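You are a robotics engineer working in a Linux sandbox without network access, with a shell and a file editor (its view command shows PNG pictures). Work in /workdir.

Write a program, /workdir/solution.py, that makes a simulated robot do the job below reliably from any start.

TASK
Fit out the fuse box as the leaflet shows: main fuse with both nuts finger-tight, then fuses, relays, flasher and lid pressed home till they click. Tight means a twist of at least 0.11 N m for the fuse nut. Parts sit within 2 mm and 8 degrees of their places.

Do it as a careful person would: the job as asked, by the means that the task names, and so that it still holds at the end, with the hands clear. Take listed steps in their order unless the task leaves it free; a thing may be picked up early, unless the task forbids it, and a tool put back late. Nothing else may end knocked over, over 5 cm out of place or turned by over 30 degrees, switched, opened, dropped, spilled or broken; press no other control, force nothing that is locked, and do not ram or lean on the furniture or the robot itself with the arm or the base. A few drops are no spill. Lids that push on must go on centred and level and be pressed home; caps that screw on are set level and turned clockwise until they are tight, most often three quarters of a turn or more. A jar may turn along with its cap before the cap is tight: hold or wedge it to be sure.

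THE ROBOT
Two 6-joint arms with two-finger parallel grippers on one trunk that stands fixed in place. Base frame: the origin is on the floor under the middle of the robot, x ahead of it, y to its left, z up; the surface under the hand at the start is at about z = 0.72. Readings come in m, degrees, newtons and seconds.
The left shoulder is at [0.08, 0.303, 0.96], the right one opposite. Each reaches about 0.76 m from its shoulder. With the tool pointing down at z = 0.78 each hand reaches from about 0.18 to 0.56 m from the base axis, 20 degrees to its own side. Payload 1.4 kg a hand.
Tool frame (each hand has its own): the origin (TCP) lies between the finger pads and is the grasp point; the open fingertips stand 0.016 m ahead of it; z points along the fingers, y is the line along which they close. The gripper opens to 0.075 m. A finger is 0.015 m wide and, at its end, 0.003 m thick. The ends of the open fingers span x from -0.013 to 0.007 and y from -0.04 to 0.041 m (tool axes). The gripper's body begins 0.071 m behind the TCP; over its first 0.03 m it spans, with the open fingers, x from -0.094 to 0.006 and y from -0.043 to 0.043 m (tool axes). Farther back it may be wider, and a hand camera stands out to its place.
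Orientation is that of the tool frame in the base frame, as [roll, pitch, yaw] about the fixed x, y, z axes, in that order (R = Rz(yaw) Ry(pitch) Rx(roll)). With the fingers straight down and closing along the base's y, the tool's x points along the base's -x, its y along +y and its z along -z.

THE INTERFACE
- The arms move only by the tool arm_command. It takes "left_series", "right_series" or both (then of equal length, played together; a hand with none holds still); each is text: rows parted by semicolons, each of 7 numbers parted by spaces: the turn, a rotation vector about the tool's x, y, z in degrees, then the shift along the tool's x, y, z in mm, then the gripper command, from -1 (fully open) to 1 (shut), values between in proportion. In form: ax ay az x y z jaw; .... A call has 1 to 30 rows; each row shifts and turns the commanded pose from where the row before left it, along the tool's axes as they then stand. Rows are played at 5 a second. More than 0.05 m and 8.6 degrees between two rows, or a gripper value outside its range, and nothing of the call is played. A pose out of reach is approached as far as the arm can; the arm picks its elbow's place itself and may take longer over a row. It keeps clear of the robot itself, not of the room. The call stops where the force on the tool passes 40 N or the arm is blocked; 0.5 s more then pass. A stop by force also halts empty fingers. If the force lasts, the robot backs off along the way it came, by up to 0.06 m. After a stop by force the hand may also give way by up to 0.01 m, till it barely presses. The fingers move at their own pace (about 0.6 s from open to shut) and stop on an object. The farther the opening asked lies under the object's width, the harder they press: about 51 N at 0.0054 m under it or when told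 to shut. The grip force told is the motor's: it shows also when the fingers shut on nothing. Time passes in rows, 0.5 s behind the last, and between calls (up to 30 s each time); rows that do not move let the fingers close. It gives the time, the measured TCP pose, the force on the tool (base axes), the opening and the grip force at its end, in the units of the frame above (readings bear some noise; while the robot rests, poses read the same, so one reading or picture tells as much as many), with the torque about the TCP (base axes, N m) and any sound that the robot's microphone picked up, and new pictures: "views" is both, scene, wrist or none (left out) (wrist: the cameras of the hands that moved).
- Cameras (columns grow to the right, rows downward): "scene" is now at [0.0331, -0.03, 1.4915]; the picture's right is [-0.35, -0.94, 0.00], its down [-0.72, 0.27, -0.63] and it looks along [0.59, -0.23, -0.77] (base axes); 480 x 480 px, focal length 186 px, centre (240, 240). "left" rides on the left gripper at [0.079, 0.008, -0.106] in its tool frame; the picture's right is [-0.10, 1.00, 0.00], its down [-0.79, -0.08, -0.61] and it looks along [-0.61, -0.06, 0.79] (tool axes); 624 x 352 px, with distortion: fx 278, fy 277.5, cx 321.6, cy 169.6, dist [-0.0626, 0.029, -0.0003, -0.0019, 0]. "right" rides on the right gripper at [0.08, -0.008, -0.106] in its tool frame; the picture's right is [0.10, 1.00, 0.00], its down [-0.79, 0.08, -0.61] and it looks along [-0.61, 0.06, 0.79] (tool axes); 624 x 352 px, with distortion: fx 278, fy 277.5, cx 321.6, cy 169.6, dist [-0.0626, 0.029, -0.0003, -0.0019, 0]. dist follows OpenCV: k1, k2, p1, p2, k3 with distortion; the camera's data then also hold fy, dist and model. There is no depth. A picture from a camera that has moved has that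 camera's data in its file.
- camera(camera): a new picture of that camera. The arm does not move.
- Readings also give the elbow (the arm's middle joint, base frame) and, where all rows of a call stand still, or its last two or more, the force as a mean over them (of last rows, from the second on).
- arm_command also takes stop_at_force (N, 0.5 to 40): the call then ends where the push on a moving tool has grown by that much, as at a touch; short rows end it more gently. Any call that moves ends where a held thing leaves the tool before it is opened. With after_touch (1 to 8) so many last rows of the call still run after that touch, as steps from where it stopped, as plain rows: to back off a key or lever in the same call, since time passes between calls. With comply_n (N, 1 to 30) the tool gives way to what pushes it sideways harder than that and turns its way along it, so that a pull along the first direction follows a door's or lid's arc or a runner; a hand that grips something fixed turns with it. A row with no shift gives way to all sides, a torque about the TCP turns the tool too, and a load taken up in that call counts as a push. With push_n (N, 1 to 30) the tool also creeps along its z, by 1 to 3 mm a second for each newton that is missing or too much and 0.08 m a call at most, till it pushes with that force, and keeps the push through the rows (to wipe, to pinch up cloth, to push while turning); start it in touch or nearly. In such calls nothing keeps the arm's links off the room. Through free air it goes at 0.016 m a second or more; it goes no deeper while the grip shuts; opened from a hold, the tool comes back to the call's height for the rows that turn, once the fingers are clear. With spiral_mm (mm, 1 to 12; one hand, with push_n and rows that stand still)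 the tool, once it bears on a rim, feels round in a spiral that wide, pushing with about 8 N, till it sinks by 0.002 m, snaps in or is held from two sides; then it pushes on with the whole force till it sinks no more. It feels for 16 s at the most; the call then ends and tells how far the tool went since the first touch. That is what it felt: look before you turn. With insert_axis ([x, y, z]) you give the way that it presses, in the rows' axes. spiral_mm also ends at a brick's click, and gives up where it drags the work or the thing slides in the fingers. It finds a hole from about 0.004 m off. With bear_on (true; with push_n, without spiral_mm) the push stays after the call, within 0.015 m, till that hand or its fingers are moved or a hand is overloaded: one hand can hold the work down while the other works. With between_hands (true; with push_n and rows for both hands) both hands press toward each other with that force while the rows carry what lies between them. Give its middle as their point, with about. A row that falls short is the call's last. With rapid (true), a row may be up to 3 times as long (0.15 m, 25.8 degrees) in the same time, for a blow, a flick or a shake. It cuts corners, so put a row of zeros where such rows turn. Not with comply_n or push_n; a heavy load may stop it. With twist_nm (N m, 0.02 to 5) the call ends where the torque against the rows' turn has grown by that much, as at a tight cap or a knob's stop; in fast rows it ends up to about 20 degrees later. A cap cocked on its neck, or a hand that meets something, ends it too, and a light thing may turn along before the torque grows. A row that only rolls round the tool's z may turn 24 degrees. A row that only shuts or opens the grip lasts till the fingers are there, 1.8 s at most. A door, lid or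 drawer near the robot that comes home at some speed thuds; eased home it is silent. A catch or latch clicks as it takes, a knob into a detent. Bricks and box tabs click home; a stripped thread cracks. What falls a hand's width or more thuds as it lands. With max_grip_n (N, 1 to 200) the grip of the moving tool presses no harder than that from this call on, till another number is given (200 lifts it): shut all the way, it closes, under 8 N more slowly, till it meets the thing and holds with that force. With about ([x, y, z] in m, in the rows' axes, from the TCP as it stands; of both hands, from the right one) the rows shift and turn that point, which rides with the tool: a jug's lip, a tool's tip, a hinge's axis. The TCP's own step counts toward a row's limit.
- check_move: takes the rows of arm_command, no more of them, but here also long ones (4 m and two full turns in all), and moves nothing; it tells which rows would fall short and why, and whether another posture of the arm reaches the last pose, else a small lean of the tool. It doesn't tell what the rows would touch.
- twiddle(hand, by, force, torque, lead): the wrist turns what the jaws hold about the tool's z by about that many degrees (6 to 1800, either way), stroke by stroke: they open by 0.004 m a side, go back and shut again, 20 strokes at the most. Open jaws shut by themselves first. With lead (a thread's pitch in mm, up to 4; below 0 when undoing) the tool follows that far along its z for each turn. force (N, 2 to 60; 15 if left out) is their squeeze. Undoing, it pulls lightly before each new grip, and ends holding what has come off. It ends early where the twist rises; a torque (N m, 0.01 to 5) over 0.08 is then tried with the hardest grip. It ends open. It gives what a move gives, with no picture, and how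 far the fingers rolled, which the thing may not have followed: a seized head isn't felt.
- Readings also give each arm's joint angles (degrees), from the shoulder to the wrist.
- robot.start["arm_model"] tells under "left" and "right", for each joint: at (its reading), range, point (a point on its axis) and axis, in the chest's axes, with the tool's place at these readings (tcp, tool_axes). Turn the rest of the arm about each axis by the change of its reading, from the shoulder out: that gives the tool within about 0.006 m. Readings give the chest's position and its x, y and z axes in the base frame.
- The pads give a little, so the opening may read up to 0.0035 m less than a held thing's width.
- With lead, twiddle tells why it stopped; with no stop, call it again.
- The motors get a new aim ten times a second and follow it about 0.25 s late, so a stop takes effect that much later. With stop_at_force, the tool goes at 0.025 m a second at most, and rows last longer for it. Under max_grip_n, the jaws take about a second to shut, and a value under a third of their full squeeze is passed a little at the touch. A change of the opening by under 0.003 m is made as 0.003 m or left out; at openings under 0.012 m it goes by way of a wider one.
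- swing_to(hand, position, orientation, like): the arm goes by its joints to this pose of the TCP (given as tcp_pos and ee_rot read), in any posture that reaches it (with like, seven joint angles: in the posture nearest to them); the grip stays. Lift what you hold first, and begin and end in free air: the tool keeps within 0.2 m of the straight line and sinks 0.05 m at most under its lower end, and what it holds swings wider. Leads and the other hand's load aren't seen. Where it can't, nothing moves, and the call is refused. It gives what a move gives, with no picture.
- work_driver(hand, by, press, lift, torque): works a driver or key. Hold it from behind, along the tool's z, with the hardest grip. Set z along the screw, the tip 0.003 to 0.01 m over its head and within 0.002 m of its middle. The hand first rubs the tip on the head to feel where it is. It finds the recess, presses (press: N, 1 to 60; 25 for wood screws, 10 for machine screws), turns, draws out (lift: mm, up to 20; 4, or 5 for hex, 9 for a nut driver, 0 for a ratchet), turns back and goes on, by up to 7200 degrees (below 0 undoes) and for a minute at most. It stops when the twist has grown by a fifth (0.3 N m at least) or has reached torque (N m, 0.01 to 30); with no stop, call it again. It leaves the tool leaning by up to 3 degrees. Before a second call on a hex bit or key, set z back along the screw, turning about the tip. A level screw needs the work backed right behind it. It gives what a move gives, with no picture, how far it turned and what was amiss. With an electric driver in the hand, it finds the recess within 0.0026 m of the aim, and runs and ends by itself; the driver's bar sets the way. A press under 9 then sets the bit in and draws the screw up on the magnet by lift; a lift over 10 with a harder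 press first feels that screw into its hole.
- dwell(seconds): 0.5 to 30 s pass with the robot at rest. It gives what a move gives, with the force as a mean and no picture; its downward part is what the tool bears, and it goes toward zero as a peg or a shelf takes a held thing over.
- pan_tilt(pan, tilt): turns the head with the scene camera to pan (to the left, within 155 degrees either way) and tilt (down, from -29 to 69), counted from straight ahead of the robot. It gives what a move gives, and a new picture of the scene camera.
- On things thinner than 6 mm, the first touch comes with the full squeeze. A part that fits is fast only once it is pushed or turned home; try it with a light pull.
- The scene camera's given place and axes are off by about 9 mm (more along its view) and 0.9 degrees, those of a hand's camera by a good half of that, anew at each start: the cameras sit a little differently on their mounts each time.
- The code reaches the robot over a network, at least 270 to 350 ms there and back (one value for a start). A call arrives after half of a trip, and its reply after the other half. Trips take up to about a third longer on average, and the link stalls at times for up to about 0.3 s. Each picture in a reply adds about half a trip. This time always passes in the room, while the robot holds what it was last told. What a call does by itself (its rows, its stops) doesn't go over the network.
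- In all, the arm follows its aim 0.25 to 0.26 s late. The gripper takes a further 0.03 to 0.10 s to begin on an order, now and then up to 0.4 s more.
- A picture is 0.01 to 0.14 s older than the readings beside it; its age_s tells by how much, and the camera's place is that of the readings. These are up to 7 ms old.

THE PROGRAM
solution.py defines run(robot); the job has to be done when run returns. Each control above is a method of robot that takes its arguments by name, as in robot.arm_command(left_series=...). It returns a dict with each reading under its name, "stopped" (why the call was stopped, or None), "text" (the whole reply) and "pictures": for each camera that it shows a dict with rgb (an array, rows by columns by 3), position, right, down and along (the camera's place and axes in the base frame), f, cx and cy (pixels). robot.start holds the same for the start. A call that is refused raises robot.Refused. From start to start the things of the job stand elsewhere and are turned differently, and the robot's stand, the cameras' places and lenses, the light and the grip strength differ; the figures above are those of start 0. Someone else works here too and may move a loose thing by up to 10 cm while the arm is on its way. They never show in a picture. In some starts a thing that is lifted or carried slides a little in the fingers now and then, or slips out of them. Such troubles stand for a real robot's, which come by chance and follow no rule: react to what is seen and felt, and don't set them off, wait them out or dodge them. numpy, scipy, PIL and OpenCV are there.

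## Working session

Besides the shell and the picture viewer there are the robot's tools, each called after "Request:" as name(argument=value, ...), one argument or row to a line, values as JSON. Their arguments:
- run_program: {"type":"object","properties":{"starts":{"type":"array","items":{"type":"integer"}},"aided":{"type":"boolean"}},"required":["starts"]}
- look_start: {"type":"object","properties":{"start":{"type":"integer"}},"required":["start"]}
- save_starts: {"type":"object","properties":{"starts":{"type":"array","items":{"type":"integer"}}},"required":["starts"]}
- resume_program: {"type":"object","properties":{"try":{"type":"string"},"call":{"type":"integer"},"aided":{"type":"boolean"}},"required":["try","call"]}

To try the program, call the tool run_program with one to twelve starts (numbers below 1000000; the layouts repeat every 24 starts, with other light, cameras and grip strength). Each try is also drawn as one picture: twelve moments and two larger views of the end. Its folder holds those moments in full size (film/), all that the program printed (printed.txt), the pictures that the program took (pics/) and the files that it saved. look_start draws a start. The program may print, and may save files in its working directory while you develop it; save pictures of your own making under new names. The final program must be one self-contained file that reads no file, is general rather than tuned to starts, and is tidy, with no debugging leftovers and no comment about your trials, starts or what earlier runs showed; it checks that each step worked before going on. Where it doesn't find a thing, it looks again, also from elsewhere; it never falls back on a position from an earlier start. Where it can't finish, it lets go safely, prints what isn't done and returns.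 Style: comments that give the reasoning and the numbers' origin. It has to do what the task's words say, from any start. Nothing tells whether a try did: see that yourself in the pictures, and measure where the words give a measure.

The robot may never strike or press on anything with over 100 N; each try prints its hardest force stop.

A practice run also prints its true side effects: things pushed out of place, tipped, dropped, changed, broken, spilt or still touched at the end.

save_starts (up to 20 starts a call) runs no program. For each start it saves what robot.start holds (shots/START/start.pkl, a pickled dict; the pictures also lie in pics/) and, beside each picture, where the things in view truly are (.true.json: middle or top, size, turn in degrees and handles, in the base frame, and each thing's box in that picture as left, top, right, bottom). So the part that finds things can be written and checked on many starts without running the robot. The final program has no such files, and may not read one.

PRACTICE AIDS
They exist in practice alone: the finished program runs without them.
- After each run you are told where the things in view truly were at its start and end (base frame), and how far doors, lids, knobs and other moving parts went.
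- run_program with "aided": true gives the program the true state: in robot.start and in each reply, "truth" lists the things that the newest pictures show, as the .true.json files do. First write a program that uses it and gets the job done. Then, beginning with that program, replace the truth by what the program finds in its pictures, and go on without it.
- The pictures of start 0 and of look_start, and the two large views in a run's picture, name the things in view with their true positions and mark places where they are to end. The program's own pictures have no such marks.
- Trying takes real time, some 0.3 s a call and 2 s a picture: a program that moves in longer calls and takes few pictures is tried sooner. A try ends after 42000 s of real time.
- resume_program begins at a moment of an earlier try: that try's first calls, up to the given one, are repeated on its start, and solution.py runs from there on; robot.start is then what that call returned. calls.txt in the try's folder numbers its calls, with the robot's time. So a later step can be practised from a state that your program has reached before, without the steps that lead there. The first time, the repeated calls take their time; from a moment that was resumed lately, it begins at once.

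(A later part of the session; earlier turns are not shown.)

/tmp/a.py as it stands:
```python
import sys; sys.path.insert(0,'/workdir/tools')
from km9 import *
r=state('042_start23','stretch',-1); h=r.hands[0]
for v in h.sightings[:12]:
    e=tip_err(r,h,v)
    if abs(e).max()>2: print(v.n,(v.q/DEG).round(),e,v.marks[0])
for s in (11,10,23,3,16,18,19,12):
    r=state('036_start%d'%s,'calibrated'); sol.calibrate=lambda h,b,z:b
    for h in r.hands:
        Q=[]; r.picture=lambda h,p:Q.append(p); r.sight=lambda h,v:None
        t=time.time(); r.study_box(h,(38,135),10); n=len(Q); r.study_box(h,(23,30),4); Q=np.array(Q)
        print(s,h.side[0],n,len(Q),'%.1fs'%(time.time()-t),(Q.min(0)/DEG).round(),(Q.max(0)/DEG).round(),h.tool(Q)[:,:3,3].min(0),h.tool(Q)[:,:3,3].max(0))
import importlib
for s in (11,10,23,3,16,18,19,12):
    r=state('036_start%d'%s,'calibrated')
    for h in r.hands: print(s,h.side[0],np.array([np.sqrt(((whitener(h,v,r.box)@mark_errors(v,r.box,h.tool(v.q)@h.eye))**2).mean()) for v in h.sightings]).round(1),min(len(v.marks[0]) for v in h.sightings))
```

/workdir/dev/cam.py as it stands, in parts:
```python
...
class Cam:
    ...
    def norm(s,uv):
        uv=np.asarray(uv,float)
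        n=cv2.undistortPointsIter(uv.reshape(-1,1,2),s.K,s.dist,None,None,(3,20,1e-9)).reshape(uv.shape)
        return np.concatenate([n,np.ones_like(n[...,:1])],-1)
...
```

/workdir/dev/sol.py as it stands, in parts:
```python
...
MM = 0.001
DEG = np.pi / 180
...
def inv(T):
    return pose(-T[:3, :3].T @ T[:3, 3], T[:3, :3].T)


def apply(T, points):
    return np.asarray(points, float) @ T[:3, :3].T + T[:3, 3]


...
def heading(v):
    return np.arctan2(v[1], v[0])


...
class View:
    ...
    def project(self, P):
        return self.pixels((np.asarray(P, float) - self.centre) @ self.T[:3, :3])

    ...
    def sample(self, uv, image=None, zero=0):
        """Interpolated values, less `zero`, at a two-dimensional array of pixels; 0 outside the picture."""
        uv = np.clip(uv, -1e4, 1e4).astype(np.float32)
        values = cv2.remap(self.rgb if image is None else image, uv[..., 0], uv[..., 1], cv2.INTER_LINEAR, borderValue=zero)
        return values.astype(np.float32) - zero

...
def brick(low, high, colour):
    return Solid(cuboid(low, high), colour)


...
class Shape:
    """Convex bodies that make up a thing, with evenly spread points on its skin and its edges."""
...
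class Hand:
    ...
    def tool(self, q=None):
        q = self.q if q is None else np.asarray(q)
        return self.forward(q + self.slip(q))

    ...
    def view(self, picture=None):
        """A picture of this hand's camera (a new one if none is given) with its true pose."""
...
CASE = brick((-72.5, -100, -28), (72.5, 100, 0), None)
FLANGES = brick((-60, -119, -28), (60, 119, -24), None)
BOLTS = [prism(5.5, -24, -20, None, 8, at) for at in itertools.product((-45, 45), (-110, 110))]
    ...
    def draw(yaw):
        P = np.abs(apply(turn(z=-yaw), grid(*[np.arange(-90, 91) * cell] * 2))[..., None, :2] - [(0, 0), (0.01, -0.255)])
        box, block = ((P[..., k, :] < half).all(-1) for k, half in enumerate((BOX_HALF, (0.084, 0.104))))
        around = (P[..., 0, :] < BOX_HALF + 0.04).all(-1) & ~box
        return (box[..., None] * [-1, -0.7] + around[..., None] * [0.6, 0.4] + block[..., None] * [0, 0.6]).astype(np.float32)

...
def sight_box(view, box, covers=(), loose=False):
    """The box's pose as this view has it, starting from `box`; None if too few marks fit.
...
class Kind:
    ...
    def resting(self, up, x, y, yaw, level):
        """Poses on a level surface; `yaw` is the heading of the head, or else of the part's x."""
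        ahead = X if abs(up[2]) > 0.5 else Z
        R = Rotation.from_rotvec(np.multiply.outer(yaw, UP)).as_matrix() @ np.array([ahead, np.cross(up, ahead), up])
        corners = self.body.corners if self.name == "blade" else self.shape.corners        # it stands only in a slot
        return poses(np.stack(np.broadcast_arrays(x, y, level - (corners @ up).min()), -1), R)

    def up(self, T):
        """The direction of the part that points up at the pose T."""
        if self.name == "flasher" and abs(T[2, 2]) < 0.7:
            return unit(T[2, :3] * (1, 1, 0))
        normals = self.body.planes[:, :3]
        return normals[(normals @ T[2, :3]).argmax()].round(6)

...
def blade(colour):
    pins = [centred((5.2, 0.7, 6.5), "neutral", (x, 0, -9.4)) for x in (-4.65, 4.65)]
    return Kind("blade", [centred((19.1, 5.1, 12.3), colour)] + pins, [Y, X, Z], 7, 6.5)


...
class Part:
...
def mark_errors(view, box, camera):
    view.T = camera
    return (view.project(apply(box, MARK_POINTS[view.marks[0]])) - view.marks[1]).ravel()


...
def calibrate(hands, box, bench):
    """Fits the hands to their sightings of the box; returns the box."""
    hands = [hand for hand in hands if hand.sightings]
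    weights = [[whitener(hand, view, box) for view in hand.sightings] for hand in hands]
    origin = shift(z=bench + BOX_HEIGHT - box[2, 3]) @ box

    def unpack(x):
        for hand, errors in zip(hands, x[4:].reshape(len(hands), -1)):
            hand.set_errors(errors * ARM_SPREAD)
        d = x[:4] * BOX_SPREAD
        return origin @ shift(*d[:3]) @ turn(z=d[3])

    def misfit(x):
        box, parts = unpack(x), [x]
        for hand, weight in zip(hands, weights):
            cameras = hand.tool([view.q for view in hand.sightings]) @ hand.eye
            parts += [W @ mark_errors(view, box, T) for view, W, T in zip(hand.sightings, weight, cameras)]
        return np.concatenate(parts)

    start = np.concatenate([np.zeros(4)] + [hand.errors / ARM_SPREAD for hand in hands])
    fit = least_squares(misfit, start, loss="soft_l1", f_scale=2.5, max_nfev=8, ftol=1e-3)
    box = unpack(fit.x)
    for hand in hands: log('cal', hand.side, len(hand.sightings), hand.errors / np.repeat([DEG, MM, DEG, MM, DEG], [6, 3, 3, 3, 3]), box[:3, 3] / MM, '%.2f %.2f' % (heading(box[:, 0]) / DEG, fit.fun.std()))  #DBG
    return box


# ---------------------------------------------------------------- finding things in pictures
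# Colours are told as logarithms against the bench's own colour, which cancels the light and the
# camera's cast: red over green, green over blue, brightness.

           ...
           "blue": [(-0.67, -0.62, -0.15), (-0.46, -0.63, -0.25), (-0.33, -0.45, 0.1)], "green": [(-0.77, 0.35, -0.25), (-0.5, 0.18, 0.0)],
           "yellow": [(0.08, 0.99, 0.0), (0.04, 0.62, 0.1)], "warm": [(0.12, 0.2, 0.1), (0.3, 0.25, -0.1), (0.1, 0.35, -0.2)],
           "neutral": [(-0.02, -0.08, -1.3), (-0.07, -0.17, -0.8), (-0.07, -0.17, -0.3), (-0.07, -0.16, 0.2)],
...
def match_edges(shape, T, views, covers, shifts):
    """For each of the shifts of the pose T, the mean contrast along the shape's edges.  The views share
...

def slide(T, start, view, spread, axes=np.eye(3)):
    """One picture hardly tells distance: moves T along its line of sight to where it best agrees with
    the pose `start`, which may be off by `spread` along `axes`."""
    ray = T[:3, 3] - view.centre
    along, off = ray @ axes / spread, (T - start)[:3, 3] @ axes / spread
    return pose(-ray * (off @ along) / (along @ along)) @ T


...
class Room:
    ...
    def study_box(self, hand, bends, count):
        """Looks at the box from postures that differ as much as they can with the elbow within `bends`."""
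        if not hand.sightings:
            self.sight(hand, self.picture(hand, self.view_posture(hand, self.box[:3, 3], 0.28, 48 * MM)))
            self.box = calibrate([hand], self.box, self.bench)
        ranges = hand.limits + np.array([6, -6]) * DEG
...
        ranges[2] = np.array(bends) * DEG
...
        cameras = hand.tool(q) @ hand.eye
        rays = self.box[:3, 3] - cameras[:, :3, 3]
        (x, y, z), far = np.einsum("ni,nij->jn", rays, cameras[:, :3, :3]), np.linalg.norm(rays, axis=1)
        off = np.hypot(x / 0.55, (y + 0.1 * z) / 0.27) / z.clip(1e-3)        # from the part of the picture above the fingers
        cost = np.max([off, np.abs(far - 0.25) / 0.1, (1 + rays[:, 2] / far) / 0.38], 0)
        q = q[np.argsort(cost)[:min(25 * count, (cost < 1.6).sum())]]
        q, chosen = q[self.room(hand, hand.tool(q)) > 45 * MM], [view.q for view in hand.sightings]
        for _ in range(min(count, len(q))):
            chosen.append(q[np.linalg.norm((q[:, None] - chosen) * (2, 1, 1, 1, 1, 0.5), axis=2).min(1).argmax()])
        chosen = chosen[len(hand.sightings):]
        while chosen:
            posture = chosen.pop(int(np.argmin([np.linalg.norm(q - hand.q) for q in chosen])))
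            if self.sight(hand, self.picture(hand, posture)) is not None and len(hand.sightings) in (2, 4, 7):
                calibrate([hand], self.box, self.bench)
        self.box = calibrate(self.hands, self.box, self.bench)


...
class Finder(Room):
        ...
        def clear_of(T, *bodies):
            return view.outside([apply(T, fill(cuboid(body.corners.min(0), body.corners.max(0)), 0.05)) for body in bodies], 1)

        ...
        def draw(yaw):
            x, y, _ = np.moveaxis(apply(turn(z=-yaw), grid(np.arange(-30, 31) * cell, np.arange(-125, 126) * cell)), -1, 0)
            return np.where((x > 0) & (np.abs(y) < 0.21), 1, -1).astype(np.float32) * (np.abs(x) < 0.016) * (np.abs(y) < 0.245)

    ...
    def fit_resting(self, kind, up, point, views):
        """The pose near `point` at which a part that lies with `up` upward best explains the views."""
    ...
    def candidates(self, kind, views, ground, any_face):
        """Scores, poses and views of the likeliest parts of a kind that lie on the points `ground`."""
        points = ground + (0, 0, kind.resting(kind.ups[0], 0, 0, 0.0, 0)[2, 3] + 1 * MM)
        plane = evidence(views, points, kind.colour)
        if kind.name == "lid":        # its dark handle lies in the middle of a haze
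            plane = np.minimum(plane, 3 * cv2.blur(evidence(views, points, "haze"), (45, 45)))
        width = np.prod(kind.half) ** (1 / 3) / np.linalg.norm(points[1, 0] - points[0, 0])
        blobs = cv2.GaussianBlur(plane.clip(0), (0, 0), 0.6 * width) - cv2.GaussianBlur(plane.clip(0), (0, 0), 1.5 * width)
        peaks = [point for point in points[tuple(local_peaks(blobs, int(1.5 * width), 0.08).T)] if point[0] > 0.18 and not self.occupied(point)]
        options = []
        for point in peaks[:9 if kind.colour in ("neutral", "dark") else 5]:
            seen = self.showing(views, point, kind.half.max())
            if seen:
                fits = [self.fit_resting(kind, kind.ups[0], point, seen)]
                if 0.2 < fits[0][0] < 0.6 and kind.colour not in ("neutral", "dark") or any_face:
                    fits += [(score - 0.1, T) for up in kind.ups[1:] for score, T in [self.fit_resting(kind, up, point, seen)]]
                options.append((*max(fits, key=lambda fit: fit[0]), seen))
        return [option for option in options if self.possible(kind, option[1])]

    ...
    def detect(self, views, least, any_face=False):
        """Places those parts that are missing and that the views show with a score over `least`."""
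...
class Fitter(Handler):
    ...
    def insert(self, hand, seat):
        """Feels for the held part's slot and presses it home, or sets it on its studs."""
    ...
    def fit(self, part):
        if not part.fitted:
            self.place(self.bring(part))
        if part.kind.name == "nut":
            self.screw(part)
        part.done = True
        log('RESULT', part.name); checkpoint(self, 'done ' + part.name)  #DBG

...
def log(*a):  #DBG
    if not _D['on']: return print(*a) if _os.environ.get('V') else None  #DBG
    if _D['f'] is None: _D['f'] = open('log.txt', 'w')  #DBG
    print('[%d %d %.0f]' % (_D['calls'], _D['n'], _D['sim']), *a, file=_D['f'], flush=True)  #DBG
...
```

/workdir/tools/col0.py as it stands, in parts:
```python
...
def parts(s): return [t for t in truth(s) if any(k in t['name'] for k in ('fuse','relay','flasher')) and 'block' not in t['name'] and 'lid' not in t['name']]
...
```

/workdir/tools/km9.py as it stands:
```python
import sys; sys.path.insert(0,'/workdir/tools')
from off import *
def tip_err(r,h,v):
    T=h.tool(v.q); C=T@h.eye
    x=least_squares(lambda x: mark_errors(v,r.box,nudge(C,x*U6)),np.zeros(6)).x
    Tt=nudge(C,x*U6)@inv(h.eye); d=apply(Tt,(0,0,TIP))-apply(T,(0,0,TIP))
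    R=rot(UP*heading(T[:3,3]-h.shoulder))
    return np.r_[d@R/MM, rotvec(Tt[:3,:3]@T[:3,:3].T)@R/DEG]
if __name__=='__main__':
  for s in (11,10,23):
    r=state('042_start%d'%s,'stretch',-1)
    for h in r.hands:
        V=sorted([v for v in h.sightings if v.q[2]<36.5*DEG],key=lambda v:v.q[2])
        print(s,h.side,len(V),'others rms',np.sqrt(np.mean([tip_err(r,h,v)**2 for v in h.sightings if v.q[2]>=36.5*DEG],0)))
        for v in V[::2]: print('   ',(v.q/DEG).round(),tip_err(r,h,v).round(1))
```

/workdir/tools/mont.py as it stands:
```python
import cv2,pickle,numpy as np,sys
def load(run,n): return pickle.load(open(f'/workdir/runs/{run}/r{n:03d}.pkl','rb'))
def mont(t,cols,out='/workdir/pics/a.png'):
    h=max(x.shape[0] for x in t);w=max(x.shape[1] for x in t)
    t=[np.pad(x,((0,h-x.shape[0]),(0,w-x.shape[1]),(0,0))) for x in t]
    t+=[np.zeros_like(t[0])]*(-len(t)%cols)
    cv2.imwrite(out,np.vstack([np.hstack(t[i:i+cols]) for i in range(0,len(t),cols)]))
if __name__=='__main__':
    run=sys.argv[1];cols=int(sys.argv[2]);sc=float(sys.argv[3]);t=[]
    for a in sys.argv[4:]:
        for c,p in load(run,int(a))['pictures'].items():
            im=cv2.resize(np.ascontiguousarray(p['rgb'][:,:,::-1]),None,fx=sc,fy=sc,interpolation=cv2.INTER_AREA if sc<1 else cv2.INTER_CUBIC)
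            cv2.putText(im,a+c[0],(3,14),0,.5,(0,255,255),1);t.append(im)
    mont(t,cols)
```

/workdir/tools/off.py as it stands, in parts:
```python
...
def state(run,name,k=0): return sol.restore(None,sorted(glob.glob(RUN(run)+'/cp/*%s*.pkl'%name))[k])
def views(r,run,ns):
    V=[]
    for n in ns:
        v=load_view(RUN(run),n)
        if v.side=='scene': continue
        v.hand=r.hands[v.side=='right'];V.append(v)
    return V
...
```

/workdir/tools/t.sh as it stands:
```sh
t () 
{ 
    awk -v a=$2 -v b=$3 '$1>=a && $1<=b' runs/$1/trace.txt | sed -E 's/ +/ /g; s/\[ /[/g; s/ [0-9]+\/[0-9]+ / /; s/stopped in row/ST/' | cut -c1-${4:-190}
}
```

```bash
cd /workdir && tools/ed <<'E'
sub('s5','''        ranges = hand.limits + np.array([6, -6]) * DEG
        ranges[0] = hand.zeros[0] + hand.signs[0] * heading(self.box[:3, 3] - hand.shoulder) + np.array([-45, 45]) * DEG
        ranges[2] = np.array(bends) * DEG
        q = np.random.default_rng(0).uniform(*ranges.T, (30000, 6)).clip(*(hand.limits + np.array([6, -6]) * DEG).T)
''','''        ranges = np.array([(-45, 45), (5, 80), bends, (-30, 82), (35, 145), (-110, 110)]) * DEG
        ranges[0] += hand.zeros[0] + hand.signs[0] * heading(self.box[:3, 3] - hand.shoulder)
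        q = np.random.default_rng(0).uniform(*ranges.T, (20000, 6)).clip(*(hand.limits + np.array([6, -6]) * DEG).T)
''')
sub('s4','''    box = unpack(fit.x)
''','''    box = unpack(fit.x)
    for hand, weight in zip(hands, weights):        # glare can spoil a picture
        misfits = [np.mean((W @ mark_errors(view, box, hand.tool(view.q) @ hand.eye)) ** 2) for view, W in zip(hand.sightings, weight)]
        if len(misfits) > 9 and max(misfits) > 2:
            log('dropped', hand.side, np.array(misfits))  #DBG
            del hand.sightings[np.argmax(misfits)]
            return calibrate(hands, box, bench)
''')
E
sed -i '/^import importlib/,$d' /tmp/a.py; python3 /tmp/a.py | tail -n +5 | cut -c1-120
grep -E "^\[(2[3-9][0-9]|3[0-9][0-9]|4[0-7][0-9]) " runs/036_start23/log.txt | grep -v "print\| box\|check\|settled\|nut" | cut -c1-120 | tail -n +28;  tools/shots 036_start23 1 18 6
```

```text
11 l 10 14 0.3s [  -8.    7.   24.    2.   39. -106.] [ 55.  75. 126.  81. 144.  98.] [ 0.38 -0.03  0.87] [0.59 0.2  0.9
11 r 10 14 0.3s [  18.   26.   23.  -29.   42. -110.] [ 44.  70. 117.  81. 128.  84.] [ 0.36 -0.12  0.88] [0.64 0.12 0.9
10 l 10 14 0.4s [  17.    7.   24.    2.   47. -108.] [ 68.  75. 119.  81. 136. 109.] [ 0.37 -0.12  0.86] [0.52 0.14 0.9
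10 r 10 14 0.4s [   2.   24.   24.  -30.   39. -108.] [ 56.  75. 130.  81. 144. 106.] [ 0.34 -0.18  0.86] [0.54 0.11 0.9
23 l 10 14 0.3s [  22.    7.   23.  -30.   53. -107.] [ 59.  69. 130.  81. 143. 108.] [ 0.3  -0.13  0.87] [0.57 0.09 0.9
23 r 10 14 0.3s [  14.    5.   24.  -30.   50. -109.] [ 68.  71. 130.  81. 145. 106.] [ 0.33 -0.14  0.86] [0.58 0.15 0.9
3 l 10 14 0.3s [  15.    7.   24.    3.   38. -102.] [ 63.  75. 119.  81. 144. 109.] [ 0.36 -0.16  0.86] [0.57 0.07 0.96
3 r 10 14 0.3s [  -0.    5.   23.  -30.   39. -104.] [ 68.  73. 130.  81. 136. 106.] [ 0.34 -0.16  0.86] [0.59 0.15 0.93
16 l 10 14 0.3s [  26.   25.   23.  -30.   36. -110.] [ 73.  73. 130.  80. 143. 106.] [ 0.34 -0.24  0.85] [ 0.61 -0.04  
16 r 10 14 0.4s [  -3.    9.   24.    4.   51. -109.] [ 53.  71. 126.  81. 140.  80.] [ 0.4  -0.3   0.85] [0.62 0.02 0.9
18 l 10 14 0.3s [  -0.    8.   24.   19.   59. -106.] [ 54.  75. 130.  82. 131. 107.] [ 0.27 -0.05  0.85] [0.56 0.3  0.9
18 r 10 14 0.4s [  36.   18.   23.  -30.   38. -110.] [ 70.  75. 120.  81. 133.  88.] [0.28 0.02 0.85] [0.53 0.24 0.98]
19 l 10 14 0.3s [  18.   35.   23.  -28.   37. -110.] [ 61.  70. 116.  82. 138. 104.] [ 0.36 -0.12  0.87] [0.65 0.07 1. 
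19 r 10 14 0.4s [  -5.    7.   25.  -30.   45. -100.] [ 58.  73. 130.  81. 145. 106.] [ 0.4  -0.21  0.88] [0.6  0.05 0.9
12 l 10 14 0.4s [  11.   35.   23.  -28.   39. -110.] [ 63.  71. 116.  78. 143. 103.] [ 0.42 -0.14  0.87] [0.67 0.09 0.9
12 r 10 14 0.4s [   5.   16.   24.  -28.   45. -100.] [ 58.  75. 116.  81. 145.  99.] [ 0.41 -0.17  0.87] [0.63 0.07 0.9
[230 75 500] cand yellow blade 0.80 [ 143.23 -292.54  -25.44] True
[230 75 500] cand red blade 0.53 [ -69.7  -308.17   -2.69] True
[230 75 500] cand red blade 0.52 [ -69.7  -308.17   -2.68] False
[230 75 500] FOUND main fuse 0.78 [0.3  0.06 0.73] [0. 0. 1.]
[230 75 500] FOUND 30 A cartridge 0.94 [ 0.42 -0.36  0.73] [ 1.  0. -0.]
[230 75 500] FOUND 40 A cartridge 0.64 [ 0.71 -0.18  0.73] [ 1. -0. -0.]
[230 75 500] FOUND horn relay 0.69 [ 0.29 -0.13  0.73] [ 0. -1. -0.]
[230 75 500] FOUND fan relay 0.88 [ 0.59 -0.17  0.73] [ 0. -1.  0.]
[230 75 500] FOUND pump relay 0.88 [ 0.59 -0.06  0.73] [-0. -1.  0.]
[230 75 500] FOUND flasher 0.91 [ 0.35 -0.29  0.73] [-0.38  0.92 -0.  ]
[230 75 500] FOUND 10 A fuse of slot 1 0.89 [ 0.67 -0.13  0.72] [0. 1. 0.]
[230 75 500] FOUND 15 A fuse of slot 2 0.97 [ 0.27 -0.35  0.72] [-0.  1. -0.]
[230 75 500] FOUND 20 A fuse of slot 3 0.81 [ 0.54 -0.16  0.73] [ 0.25  0.96 -0.11]
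[230 75 500] FOUND 10 A fuse of slot 4 0.53 [ 0.48 -0.38  0.75] [-0.02  0.19  0.98]
[230 75 500] FOUND 30 A fuse of slot 5 0.95 [ 0.37 -0.11  0.72] [-0.  1. -0.]
[230 75 500] FOUND 15 A fuse of slot 6 0.92 [ 0.4  -0.46  0.72] [ 0.  1. -0.]
[230 75 500] FOUND 5 A fuse of slot 7 0.93 [ 0.46 -0.2   0.72] [-0.04  1.    0.02]
[230 75 500] FOUND 20 A fuse of slot 8 0.80 [ 0.68 -0.31  0.72] [-0.  1.  0.]
[230 75 500] FOUND lid 0.83 [0.52 0.25 0.77] [-0.01  0.02  1.  ]
[230 75 500] PICK 10 A fuse of slot 4 right [0. 0. 1.] [0. 1. 0.] 0 0 0.0070 0.0211
[234 76 524] locate 10 A fuse of slot 4 0.68 [2.8  0.15 0.11] [ 0.03 -0.02  5.62]
[238 77 529] locate 10 A fuse of slot 4 0.77 [-0.36  0.26 -0.04] [-0.13  0.04 -3.97]
[244 77 538] shut right 0.004 0.0051
[248 77 546] TROUBLE the right arm was stopped: stopped in row 9 (right hand): the held thing left the tool; the command
[261 80 566] cand red blade 0.63 [  26.99 -290.72   -5.86] True
[264 81 571] cand red blade 0.50 [  26.77 -293.44   -5.85] True
[264 81 571] cand red blade 0.49 [  26.73 -293.39   -5.85] False
[264 81 571] FOUND 10 A fuse of slot 4 0.50 [ 0.57 -0.34  0.74] [0. 0. 1.]
[264 81 571] PICK 10 A fuse of slot 4 right [0. 0. 1.] [0. 1. 0.] 10 0 0.0070 0.0211
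[268 82 578] locate 10 A fuse of slot 4 0.67 [ 0.14 -1.86  0.16] [-0.15  0.01 -0.59]
[275 83 588] locate 10 A fuse of slot 4 0.56 [-0.09  0.97 -0.1 ] [-0.23  0.09 -0.55]
[281 83 597] shut right 0.004 0.0051
[287 85 613] held right 2.52 [-0.86 -0.01 -0.2 ]
[293 87 625] TROUBLE the right arm was stopped: stopped in row 4 (right hand): the force on the tool passed its limit at
[297 87 631] LAY 10 A fuse of slot 4 [ 0.32 -0.02  0.73] [-0. -0.  1.]
[323 90 682] cand red blade 0.35 [ 191.9  -107.41  -25.32] True
[327 91 695] cand red blade 0.42 [ 194.5  -110.83  -25.31] True
[327 91 695] FOUND 10 A fuse of slot 4 0.42 [ 0.69 -0.12  0.72] [ 0.  1. -0.]
[327 91 695] PICK 10 A fuse of slot 4 right [ 0.  1. -0.] [ 0.  0. -1.] 40 12 0.0051 0.0348
[331 92 704] locate 10 A fuse of slot 4 hidden
[339 93 716] locate 10 A fuse of slot 4 hidden
[348 93 732] shut right 0.0174 0.0188
[349 93 734] LAY 10 A fuse of slot 4 [ 0.32 -0.02  0.72] [ 0.  1. -0.]
[365 93 766] PICK 10 A fuse of slot 4 left [ 0.  1. -0.] [-1.  0.  0.] 0 0 0.0051 0.0351
[371 94 786] locate 10 A fuse of slot 4 0.12 [-10.07  -7.74   0.89] [-0.15  0.07  4.67]
[371 94 786] TROUBLE the 10 A fuse of slot 4 is not where it was 
[377 94 800] PICK 20 A fuse of slot 3 right [ 0.  1. -0.] [1. 0. 0.] 15 0 0.0051 0.0351
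[381 95 809] locate 20 A fuse of slot 3 0.28 [-7.79  3.02 -0.8 ] [  0.02  -0.02 -11.58]
[391 96 825] locate 20 A fuse of slot 3 hidden
[403 96 846] shut right 0.0 0.0191
[404 96 847] TROUBLE the fingers missed the 20 A fuse of slot 3 
[418 99 868] cand yellow blade 0.87 [  30.58 -112.37  -17.99] True
[421 100 873] cand yellow blade 0.77 [  31.69 -113.26  -22.46] True
[421 100 873] FOUND 20 A fuse of slot 3 0.77 [ 0.53 -0.16  0.73] [0.1  0.99 0.03]
[421 100 873] DRAG 20 A fuse of slot 3 right [ -0. -25.   0.] [11.91 62.49 63.52 52.54 90.63 84.87] [-0. -0. -1.]
[425 101 886] locate 20 A fuse of slot 3 0.00 [-0.65  7.65 -0.46] [-0.    0.   -0.35]
[425 101 886] TROUBLE the 20 A fuse of slot 3 is not where it was 
[439 104 906] cand yellow blade 0.89 [  30.52 -111.89  -17.48] True
[442 105 911] cand yellow blade 0.84 [  31.17 -112.44  -21.15] True
[442 105 911] FOUND 20 A fuse of slot 3 0.84 [ 0.53 -0.16  0.73] [0.1  0.99 0.03]
[442 105 911] PICK 20 A fuse of slot 3 right [ 0.  1. -0.] [1. 0. 0.] 0 0 0.0036 0.0351
[446 106 920] locate 20 A fuse of slot 3 0.25 [ 5.05  4.74 -0.02] [-0.02  0.03 14.88]
[458 107 939] locate 20 A fuse of slot 3 hidden
[469 107 957] shut right 0.0109 0.0191
[470 107 959] TROUBLE the fingers missed the 20 A fuse of slot 3 
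[476 107 971] PICK lid left [-0. -0.  1.] [-1.  0.  0.] 0 0 0.0115 0.0305
37
```

View /workdir/pics/a.png

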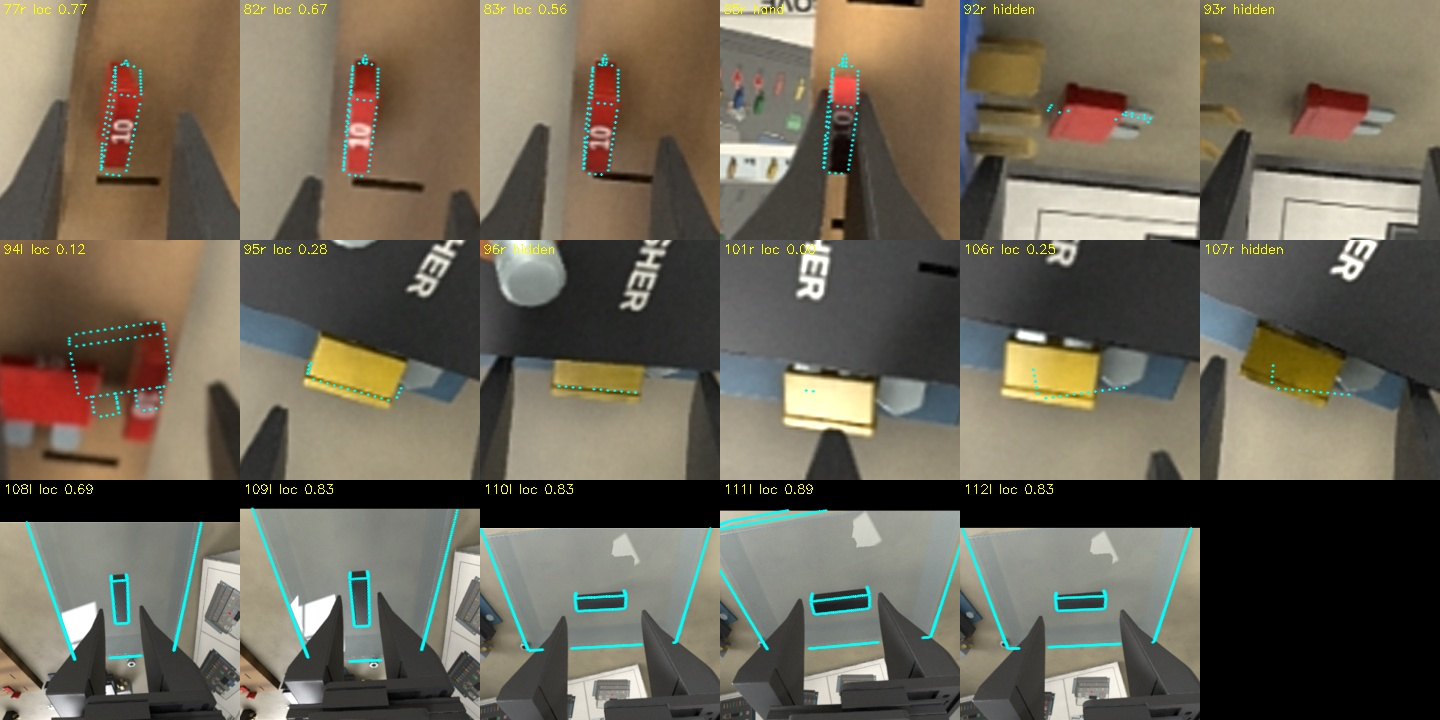

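```bash
cd /workdir && source tools/t.sh; t 036_start23 244 249 330; t 036_start23 286 294 200; t 036_start23 348 353 230; sed -n '1,/^def /p' src/s3_box.py | cut -c1-200 | grep -v "^ *(" | head -40
```

```text
244 537.5 send r tip [477.59 -373.27 744.87] q [-17.56 43. 98.61 28.12 84.28 58.2 ] F [0.7 0.18 0.43] M [-0.04 0.08 -0.07] op 0.004 54.1 
245 539.9 send r tip [467.14 -374.2 776.92] q [-17.61 38.42 97.72 35.3 85.39 57.74] F [0.9 -0.6 -2.1] M [-0.03 0.11 -0.05] op 0.004 54.0 
246 542.3 send r tip [475.74 -205.69 770.99] q [9.63 46.86 82.79 45.39 90. 37.01] F [-3.1 -0.6 0.3] M [0. -0.05 -0.04] op 0.0 38.2 ST 9 (right hand): the held thing left the tool; the commanded pose is now the measured one stopped in row 9 (right hand): the held thing left the tool; the commanded pose is now the measured one
247 543.3 rebase r tip [475. -205.66 771.23] q [9.73 46.81 82.82 45.5 90.11 36.61] F [-0.6 0.5 0.5] M [-0.01 -0.01 0.01] op 0.0 38.9 
248 545.9 send r tip [482.73 -277.84 778.57] q [-2.4 42.59 89.2 41.11 86.86 45.61] F [0.3 0.7 0.7] M [0. 0. 0.01] op 0.0 39.0 
249 546.9 send l tip [251.01 362.46 938.32] q [-11.31 -6.92 117.01 70.01 91.61 -26.61] F [-0.3 -1. -0.2] M [0.02 -0.01 0.03] op 0.075 0.1 
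286 611.6 send r tip [562.49 -35.48 883.36] q [31.21 38.67 78.49 20.71 102.81 16.71] F [5.6 -3.9 16. ] M [-0.24 -0.41 0.05] op 0.004 54.0 
287 612.6 send r tip [562.49 -35.54 883.3 ] q [31.2 38.68 78.5 20.71 102.81 16.71] F [6.07 -3.26 16.01] M [-0.27 -0.38 0.01] op 0.004 53.8 
288 617.4 send r tip [566.25 -34.93 880.48] q [31.15 38.92 79.32 18.61 103.07 16.7 ] F [7.1 -2.5 16. ] M [-0.3 -0.38 0.06] op 0.004 54.6 
289 618.5 rebase r tip [573.82 -36.46 890.51] q [30.88 38.48 78.79 17.79 103.8 16.28] F [1.5 0.6 1.9] M [-0.16 0.01 0.02] op 0.004 53.6 
290 619.5 send r tip [574.06 -36.87 890.7 ] q [30.84 38.47 78.78 17.8 103.78 16.18] F [1.44 0.04 0.55] M [-0.16 -0.05 0.06] op 0.004 53.9 
291 622.0 send r tip [400.41 -84.75 809.56] q [32.75 33.66 95.48 39.12 93.78 19.02] F [-1.6 -1.3 -0.6] M [0.01 0.21 -0.07] op 0.004 53.8 
292 623.7 send r tip [414.4 -75.32 768.61] q [32.84 44.53 87.02 40.52 93.74 18.98] F [1.4 1.8 5.2] M [0.03 0.05 0. ] op 0.004 54.0 ST 4 (right hand): the force on the tool passed its limit at 40 N (th
293 624.8 rebase r tip [414.1 -75.41 768.68] q [32.83 44.53 87.01 40.6 93.67 18.93] F [-0.3 0.5 2.7] M [0.04 -0.02 0.02] op 0.004 53.9 stops so far: 1, the hardest at 40 N
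294 625.8 send l tip [251.02 362.48 938.3 ] q [-11.28 -6.91 117.01 70.01 91.64 -26.6 ] F [-0.4 -0.2 0.4] M [0.02 0.01 0.01] op 0.075 0.1 stops so far: 1, the hardest at 40 N
348 731.5 send r tip [690.59 -120.01 722.91] q [16.4 77.52 41.31 19.49 89.5 -1.32] F [3.18 1.11 0.29] M [0.03 0.05 0.03] op 0.0174 54.3 stops so far: 1, the hardest at 40 N
349 733.9 send r tip [679.73 -122.97 757.05] q [16.4 69.69 49.1 19.9 89.49 -1.29] F [-2.7 0. -0.1] M [0.02 -0.06 0.02] op 0.0174 53.6 stops so far: 1, the hardest at 40 N
350 739.6 send r tip [308.81 -22.99 757.18] q [36.32 34.99 112.91 27.41 50.31 -82.7 ] F [-1.2 -1.7 1.9] M [-0.03 0.04 -0.02] op 0.0174 54.2 stops so far: 1, the hardest at 40 N
351 740.6 rebase r tip [308.6 -23.01 757.4 ] q [36.33 34.97 112.88 27.5 50.3 -82.61] F [0.5 -0.6 0.7] M [-0.01 -0.02 -0.01] op 0.0174 54.4 stops so far: 1, the hardest at 40 N
352 742.8 send r tip [310.03 -11.73 754.47] q [36.12 36.53 112.63 24.72 46.96 -82.6 ] F [-3.1 -4.1 12. ] M [0.04 0.04 0.01] op 0.0174 54.3 stops so far: 1, the hardest at 40 N
353 744.4 send r tip [310.46 -11.01 754.15] q [35.98 36.72 112.62 24.4 46.52 -82.39] F [-1.2 -3.3 11.7] M [0.04 0.02 0. ] op 0.0174 53.4 stops so far: 1, the hardest at 40 N


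# ---------------------------------------------------------------- the fuse box
# Box frame: origin in the middle of the top, x to the back (the blade fuses are in front), y to the
# left.  All figures were measured on a mosaic of hand-camera pictures of the top.

BOX_HALF = np.array([67.5, 95.0]) * MM
BOX_HEIGHT = 28 * MM
# The white print: centre of brightness x, y, middle x, y, size x, y and amount of white (mm, mm2).
MARKS = np.array(
    [(23.97, 70.16, 23.5, 70.1, 10.8, 22.0, 105), (24.43, 23.09, 23.5, 23.1, 10.8, 21.2, 95),
    + [(x, y, -60.3, 70 - 20 * k, 6.6, 4.8 if white < 20 else 9.2, white) for k, (x, y, white) in enumerate(
        [(-60.48, 69.84, 27), (-60.44, 49.80, 27), (-60.36, 29.97, 29), (-60.43, 9.79, 27),
MARK_POINTS = np.c_[MARKS[:, :2] * MM, np.zeros(len(MARKS))]
STUDS = np.array([(0.5, -18.0, 0.0), (0.5, -68.0, 0.0)]) * MM
STUD_TOP = 19 * MM
CASE = brick((-72.5, -100, -28), (72.5, 100, 0), None)
FLANGES = brick((-60, -119, -28), (60, 119, -24), None)
BOLTS = [prism(5.5, -24, -20, None, 8, at) for at in itertools.product((-45, 45), (-110, 110))]
POSTS = [prism(4, 0, STUD_TOP / MM, None, 8, stud[:2] / MM) for stud in STUDS]
# A wooden parts block is mounted beside the box.  Behind them stands the leaflet, leaning back by 36 degrees.
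BLOCK = brick((-74, -359, -28), (94, -151, -12), None)
LEAFLET = brick((0, -210, 0), (60, 210, 330), None)
LEAFLET_LEAN = turn(y=36 * DEG)
NEIGHBOUR = brick((-100, 530, -28), (400, 1000, 50), None)        # the things of another job
# The box is bolted to the bench, which stands in a corner of the room under a window sill.
BENCH = brick((-335, -620, -28), (440, 1000, 32), None)
WALLS = [brick((-900, -800, -30), (450, -620, 900), None), brick((-900, -800, 180), (-100, -565, 260), None)]


def sketch_box(xs, ys):
```

```bash
cd /workdir; grep -E "^\[(379|3[89][0-9]|4[0-7][0-9]) " runs/036_start19/log.txt | grep -v "print\| box\|check\|settled\|nut" | cut -c1-120 | tail -n 24; tools/shots 036_start19 1 12 6; cp pics/a.png pics/b.png
cat > /tmp/a.py <<'E'
import sys; sys.path.insert(0,'/workdir/tools')
from off import *
r=state('036_start19','found'); ims=[]
V=views(r,'036_start19',range(26,75))
B=Shape([brick((-71,-98.5,-28),(71,98.5,-6),None),brick((-67.5,-95,-6),(67.5,95,0),None)],False)
for c in ((-70,98,-12),(-70,-98,-12),(70,-98,-12)):
    p=apply(r.box,np.array(c)*MM)
    ok=[v for v in V if (p-v.centre)@v.T[:3,2]>0 and 40<v.project(p)[0]<580 and 40<v.project(p)[1]<310 and v.sample(v.project(p)[None,None],v.free).min()>0]
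    ok.sort(key=lambda v:np.linalg.norm(v.centre-p))
    for v in ok[:2]: ims.append(draw(v,[(B,sight_box(v,r.box) if sight_box(v,r.box) is not None else r.box)],p,70,6))
cv2.imwrite('pics/a.png',np.vstack([np.hstack(ims[0::2]),np.hstack(ims[1::2])]))
E
python3 /tmp/a.py
```

```text
[390 127 838] locate 20 A fuse of slot 8 0.55 [1.27 0.32 0.09] [ 0.03  0.   -0.31]
[394 127 849] dragged [ 0.5  0.  -0.3]
[404 131 867] cand yellow blade 0.90 [ -47.25 -126.4   -20.65] True
[407 132 872] cand yellow blade 0.89 [ -46.91 -126.67  -20.87] True
[407 132 872] FOUND 20 A fuse of slot 8 0.89 [ 0.46 -0.19  0.73] [-0.15  0.96  0.25]
[407 132 872] PICK 20 A fuse of slot 8 right [ 0.  1. -0.] [ 0.  0. -1.] 15 0 0.0051 0.0288
[411 133 884] locate 20 A fuse of slot 8 0.94 [ 2.15 -0.15 -0.05] [ 0.02 -0.05 -0.12]
[413 134 887] locate 20 A fuse of slot 8 0.92 [0.01 0.61 0.06] [0.26 0.05 1.25]
[421 134 900] shut right 0.0111 0.0188
[422 134 901] TROUBLE the fingers missed the 20 A fuse of slot 8 
[436 137 924] cand yellow blade 0.64 [ -48.43 -128.56  -24.95] True
[439 138 929] cand yellow blade 0.44 [ -48.1  -129.    -15.21] True
[439 138 929] FOUND 20 A fuse of slot 8 0.44 [ 0.46 -0.19  0.73] [0.04 0.03 1.  ]
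[439 138 929] PICK 20 A fuse of slot 8 right [0. 0. 1.] [0. 1. 0.] 0 0 0.0070 0.0211
[443 139 938] locate 20 A fuse of slot 8 0.77 [-2.2   3.63 -0.25] [ -0.    -0.   -33.35]
[443 139 938] TROUBLE the 20 A fuse of slot 8 lies otherwise than it seemed 
[456 142 957] cand yellow blade 0.90 [ -47.85 -128.81  -24.47] True
[459 143 962] cand yellow blade 0.51 [ -46.49 -127.38  -21.85] True
[459 143 962] FOUND 20 A fuse of slot 8 0.51 [ 0.46 -0.19  0.73] [0. 0. 1.]
[459 143 962] PICK 20 A fuse of slot 8 right [0. 0. 1.] [ 0. -1.  0.] 10 0 0.0070 0.0211
[463 144 972] locate 20 A fuse of slot 8 0.50 [-0.45 -3.01 -0.18] [  0.    -0.26 -19.77]
[469 145 981] locate 20 A fuse of slot 8 0.44 [-1.13 -2.12 -0.18] [  0.22  -0.13 -28.2 ]
[477 145 993] shut right 0.0 0.0051
[478 145 994] TROUBLE the fingers missed the 20 A fuse of slot 8 
32
```

View /workdir/pics/b.png

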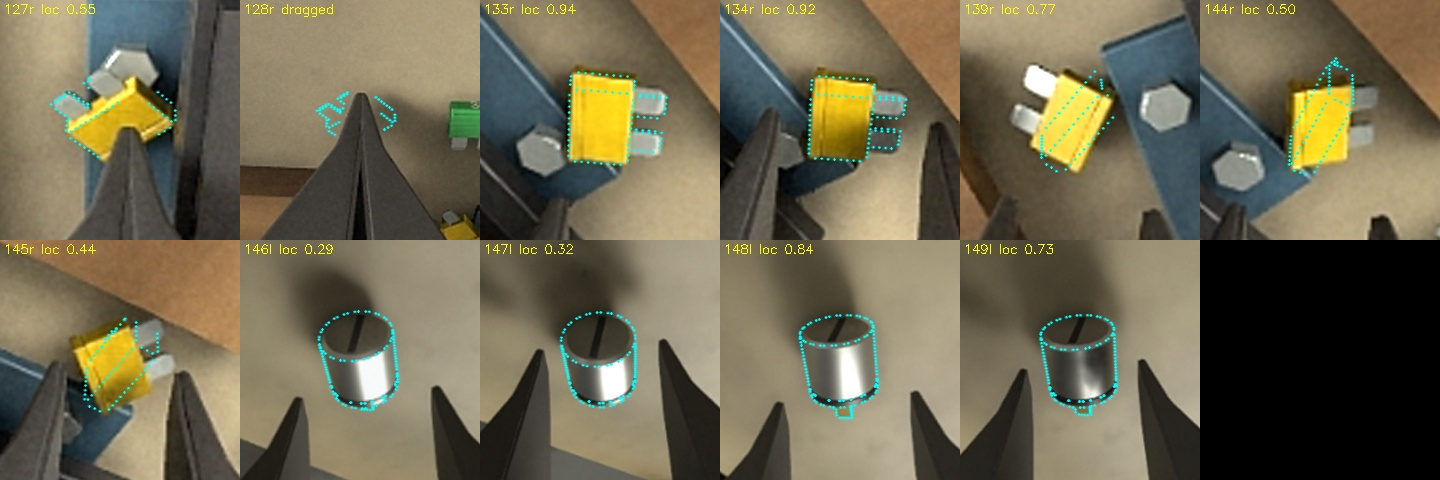

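View /workdir/pics/a.png

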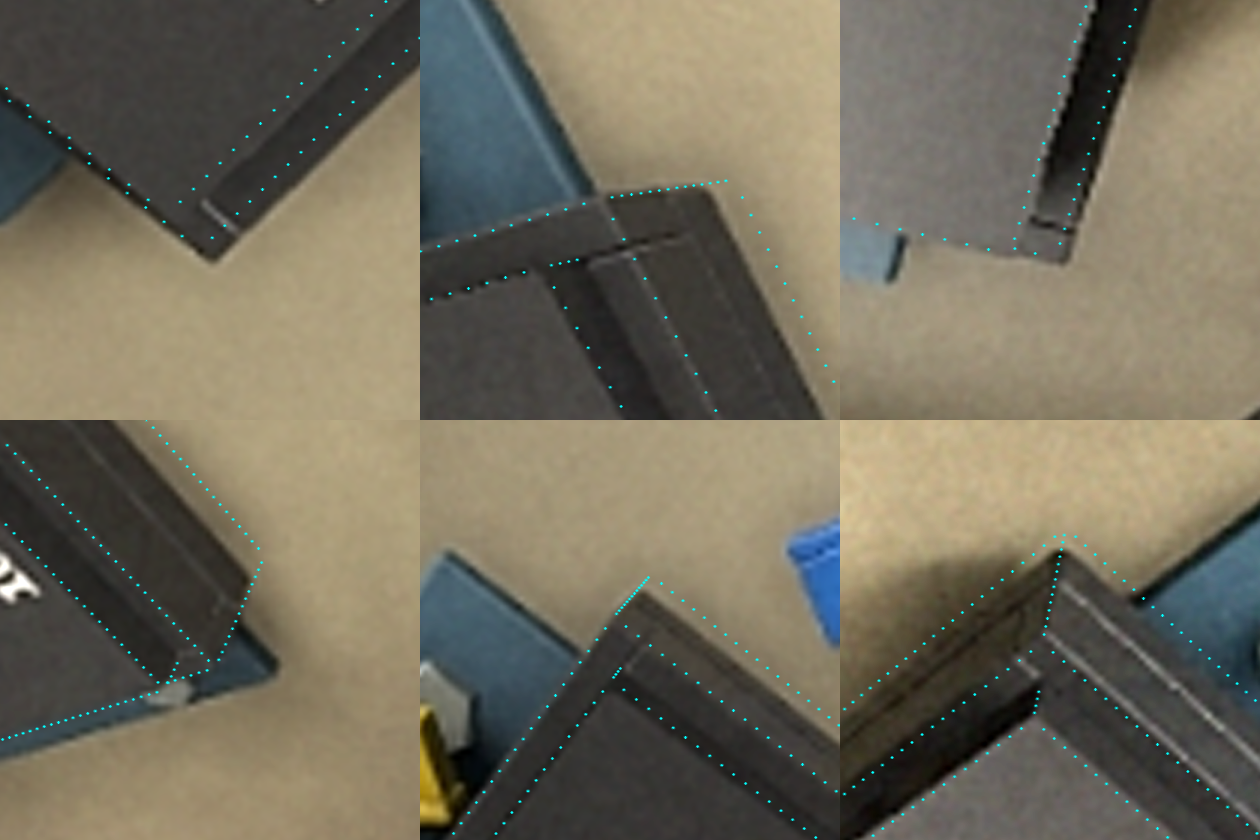

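```bash
cd /workdir && grep -n "CASE" src/*.py | cut -c1-150; tools/ed <<'E'
sub('s3','CASE = brick((-72.5, -100, -28), (72.5, 100, 0), None)','CASE = brick((-68, -95.5, -28), (68, 95.5, 0), None)\nLEDGE = brick((-72.5, -100, -12), (72.5, 100, -6), None)        # the lid rests on it',
 '# A wooden parts block is mounted beside the box.','# A wooden parts block lies beside the box.')
sub('s5','[CASE, FLANGES,','[CASE, LEDGE, FLANGES,')
sub('s6','clear_of(self.box, CASE, *BOLTS','clear_of(self.box, CASE, LEDGE, *BOLTS')
E
cat > /tmp/a.py <<'E'
import sys; sys.path.insert(0,'/workdir/tools')
from off import *
import os
ims=[]
for ns in (range(135,139),range(140,144)):
    r=state('036_start19','trouble',0); V=views(r,'036_start19',ns); p=r.parts[16]; p.T=None
    fr=Finder.fit_resting
    def f(kind,up,point,seen):
        s,T=fr(r,kind,up,point,seen); print(up,apply(inv(r.box),point)/MM,[v.n for v in seen],'%.2f'%s,apply(inv(r.box),T[:3,3])/MM,T[2,:3])
        if up[1]>.5: ims.extend(draw(v,[(kind.shape,T)],None,60,4,'%d %.2f'%(v.n,s)) for v in seen)
        return s,T
    r.fit_resting=f; r.detect(V,0.33,True)
cv2.imwrite('pics/a.png',np.hstack(ims[:6]))
E
python3 /tmp/a.py
```

```text
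src/s3_box.py:21:CASE = brick((-72.5, -100, -28), (72.5, 100, 0), None)
src/s5_room.py:52:            bodies = [(body, self.box) for body in [CASE, FLANGES, BLOCK, NEIGHBOUR] + BOLTS + POSTS]
src/s6_find.py:32:        case, block = clear_of(self.box, CASE, *BOLTS, *POSTS), clear_of(self.box, BLOCK)
src/s6_find.py:42:        for body in FLANGES, *BOLTS, CASE, BLOCK:
[0. 1. 0.] [ -48.   -126.    -24.45] [138, 137, 135] 0.42 [ -48.84 -129.66  -24.47] [0.06 1.   0.07]
[1. 0. 0.] [ -48.   -126.    -24.45] [138, 137, 135] 0.46 [ -48.42 -128.09  -16.86] [ 0.93 -0.15  0.33]
[0. 0. 1.] [ -48.   -126.    -24.45] [138, 137, 135] 0.55 [ -47.81 -127.63  -21.85] [0. 0. 1.]
[0. 1. 0.] [ -48.   -124.    -24.45] [143, 142] 0.48 [ -48.45 -129.71  -23.97] [0.   0.99 0.1 ]
[1. 0. 0.] [ -48.   -124.    -24.45] [143, 142] 0.43 [ -47.96 -127.84  -17.67] [ 0.99  0.07 -0.15]
[0. 0. 1.] [ -48.   -124.    -24.45] [143, 142] 0.65 [ -47.01 -128.09  -15.32] [0.01 0.1  1.  ]
```

View /workdir/pics/a.png

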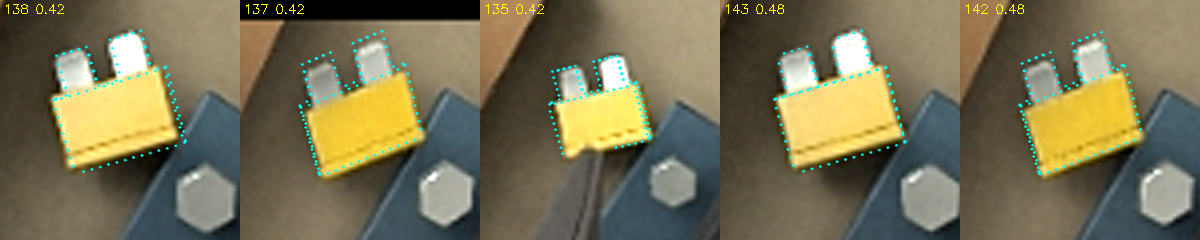

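```bash
cd /workdir && tools/ed <<'E'
sub('s4v','(0.04, 0.62, 0.1)]','(0.04, 0.62, 0.1), (0.08, 0.4, 0.65)]',
 '''def slide(T, start''','''def crispness(shape, T, views):
    return np.mean([match_edges(shape, T, [view], (), np.zeros((1, 3))) for view in views])


def slide(T, start''')
sub('s6','''                    fits += [(score - 0.1, T) for up in kind.ups[1:] for score, T in [self.fit_resting(kind, up, point, seen)]]
                options.append((*max(fits, key=lambda fit: fit[0]), seen))''',
'''                    ups = kind.ups[1:-1 if kind.name == "blade" and point[2] < self.bench + 0.015 else None]        # it stands only in a slot
                    fits += [(score - 0.1, T) for up in ups for score, T in [self.fit_resting(kind, up, point, seen)]]
                    log('faces', kind.name, np.array([(s, crispness(kind.shape, T, seen)) for s, T in fits]).ravel())  #DBG
                options.append((*max(fits, key=lambda fit: fit[0] * crispness(kind.shape, fit[1], seen) ** 2), seen))''')
sub('s3k','[Y, X, Z], 7, 6.5)','[Y, X, -Z, Z], 7, 6.5)',"self.shape.corners        # it stands only in a slot","self.shape.corners")
E
cat > /tmp/a.py <<'E'
import sys; sys.path.insert(0,'/workdir/tools')
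from off import *
for run,k,ns in (('036_start19',16,range(135,139)),('036_start19',16,range(140,144)),('036_start3',0,range(78,82)),('036_start3',0,range(94,98)),('036_start23',12,range(78,82)),('036_start23',11,range(97,101))):
    r=state(run,'trouble',0); V=views(r,run,ns); p=r.parts[k]; p.T=None
    r.detect(V,0.33,True); print(run,p.T[2,:3])
E
V=1 python3 /tmp/a.py | grep -v restore
```

```text
faces blade [0.72 4.26 0.4  2.93 0.56 3.07]
cand yellow blade 0.72 [ -48.76 -129.75  -24.3 ] True
036_start19 [-0.05  1.    0.08]
faces blade [0.78 4.57 0.54 2.5  0.61 3.19]
cand yellow blade 0.78 [ -48.52 -129.69  -23.78] True
036_start19 [0.03 0.99 0.1 ]
faces main [0.4  1.78 0.3  1.77 0.58 3.29]
faces main [ 0.   0.  -0.1  0.  -0.1  0. ]
cand neutral main 0.58 [-234.02  291.45  -19.11] True
036_start3 [1. 0. 0.]
faces main [0.77 3.15 0.68 2.76 0.64 1.87]
faces main [0.17 1.22 0.08 0.83 0.08 1.09]
faces main [ 0.05  2.14 -0.03  2.05 -0.02  2.41]
faces main [ 0.01  1.06 -0.03  1.29 -0.08  1.15]
faces main [ 0.19  1.67 -0.    1.74  0.07  1.48]
faces main [ 0.    1.6  -0.1   1.37 -0.08  1.5 ]
cand neutral main 0.77 [-222.36   54.45  -21.97] True
cand neutral main 0.19 [77.08 66.82  9.3 ] False
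cand neutral main 0.17 [-98.97 -80.48 -21.01] False
036_start3 [-0. -0.  1.]
faces blade [0.33 1.28 0.35 1.82 0.39 2.26 0.5  1.77]
faces blade [0.29 1.23 0.38 1.83 0.39 2.26 0.49 1.8 ]
cand red blade 0.39 [  26.91 -290.79   -5.84] True
cand red blade 0.39 [  26.88 -290.76   -5.84] False
036_start23 [ 0.  0. -1.]
faces blade [0.86 4.26 0.52 2.91 0.69 4.03]
cand yellow blade 0.86 [  31.7  -113.28  -22.44] True
036_start23 [0.08 0.99 0.12]
```

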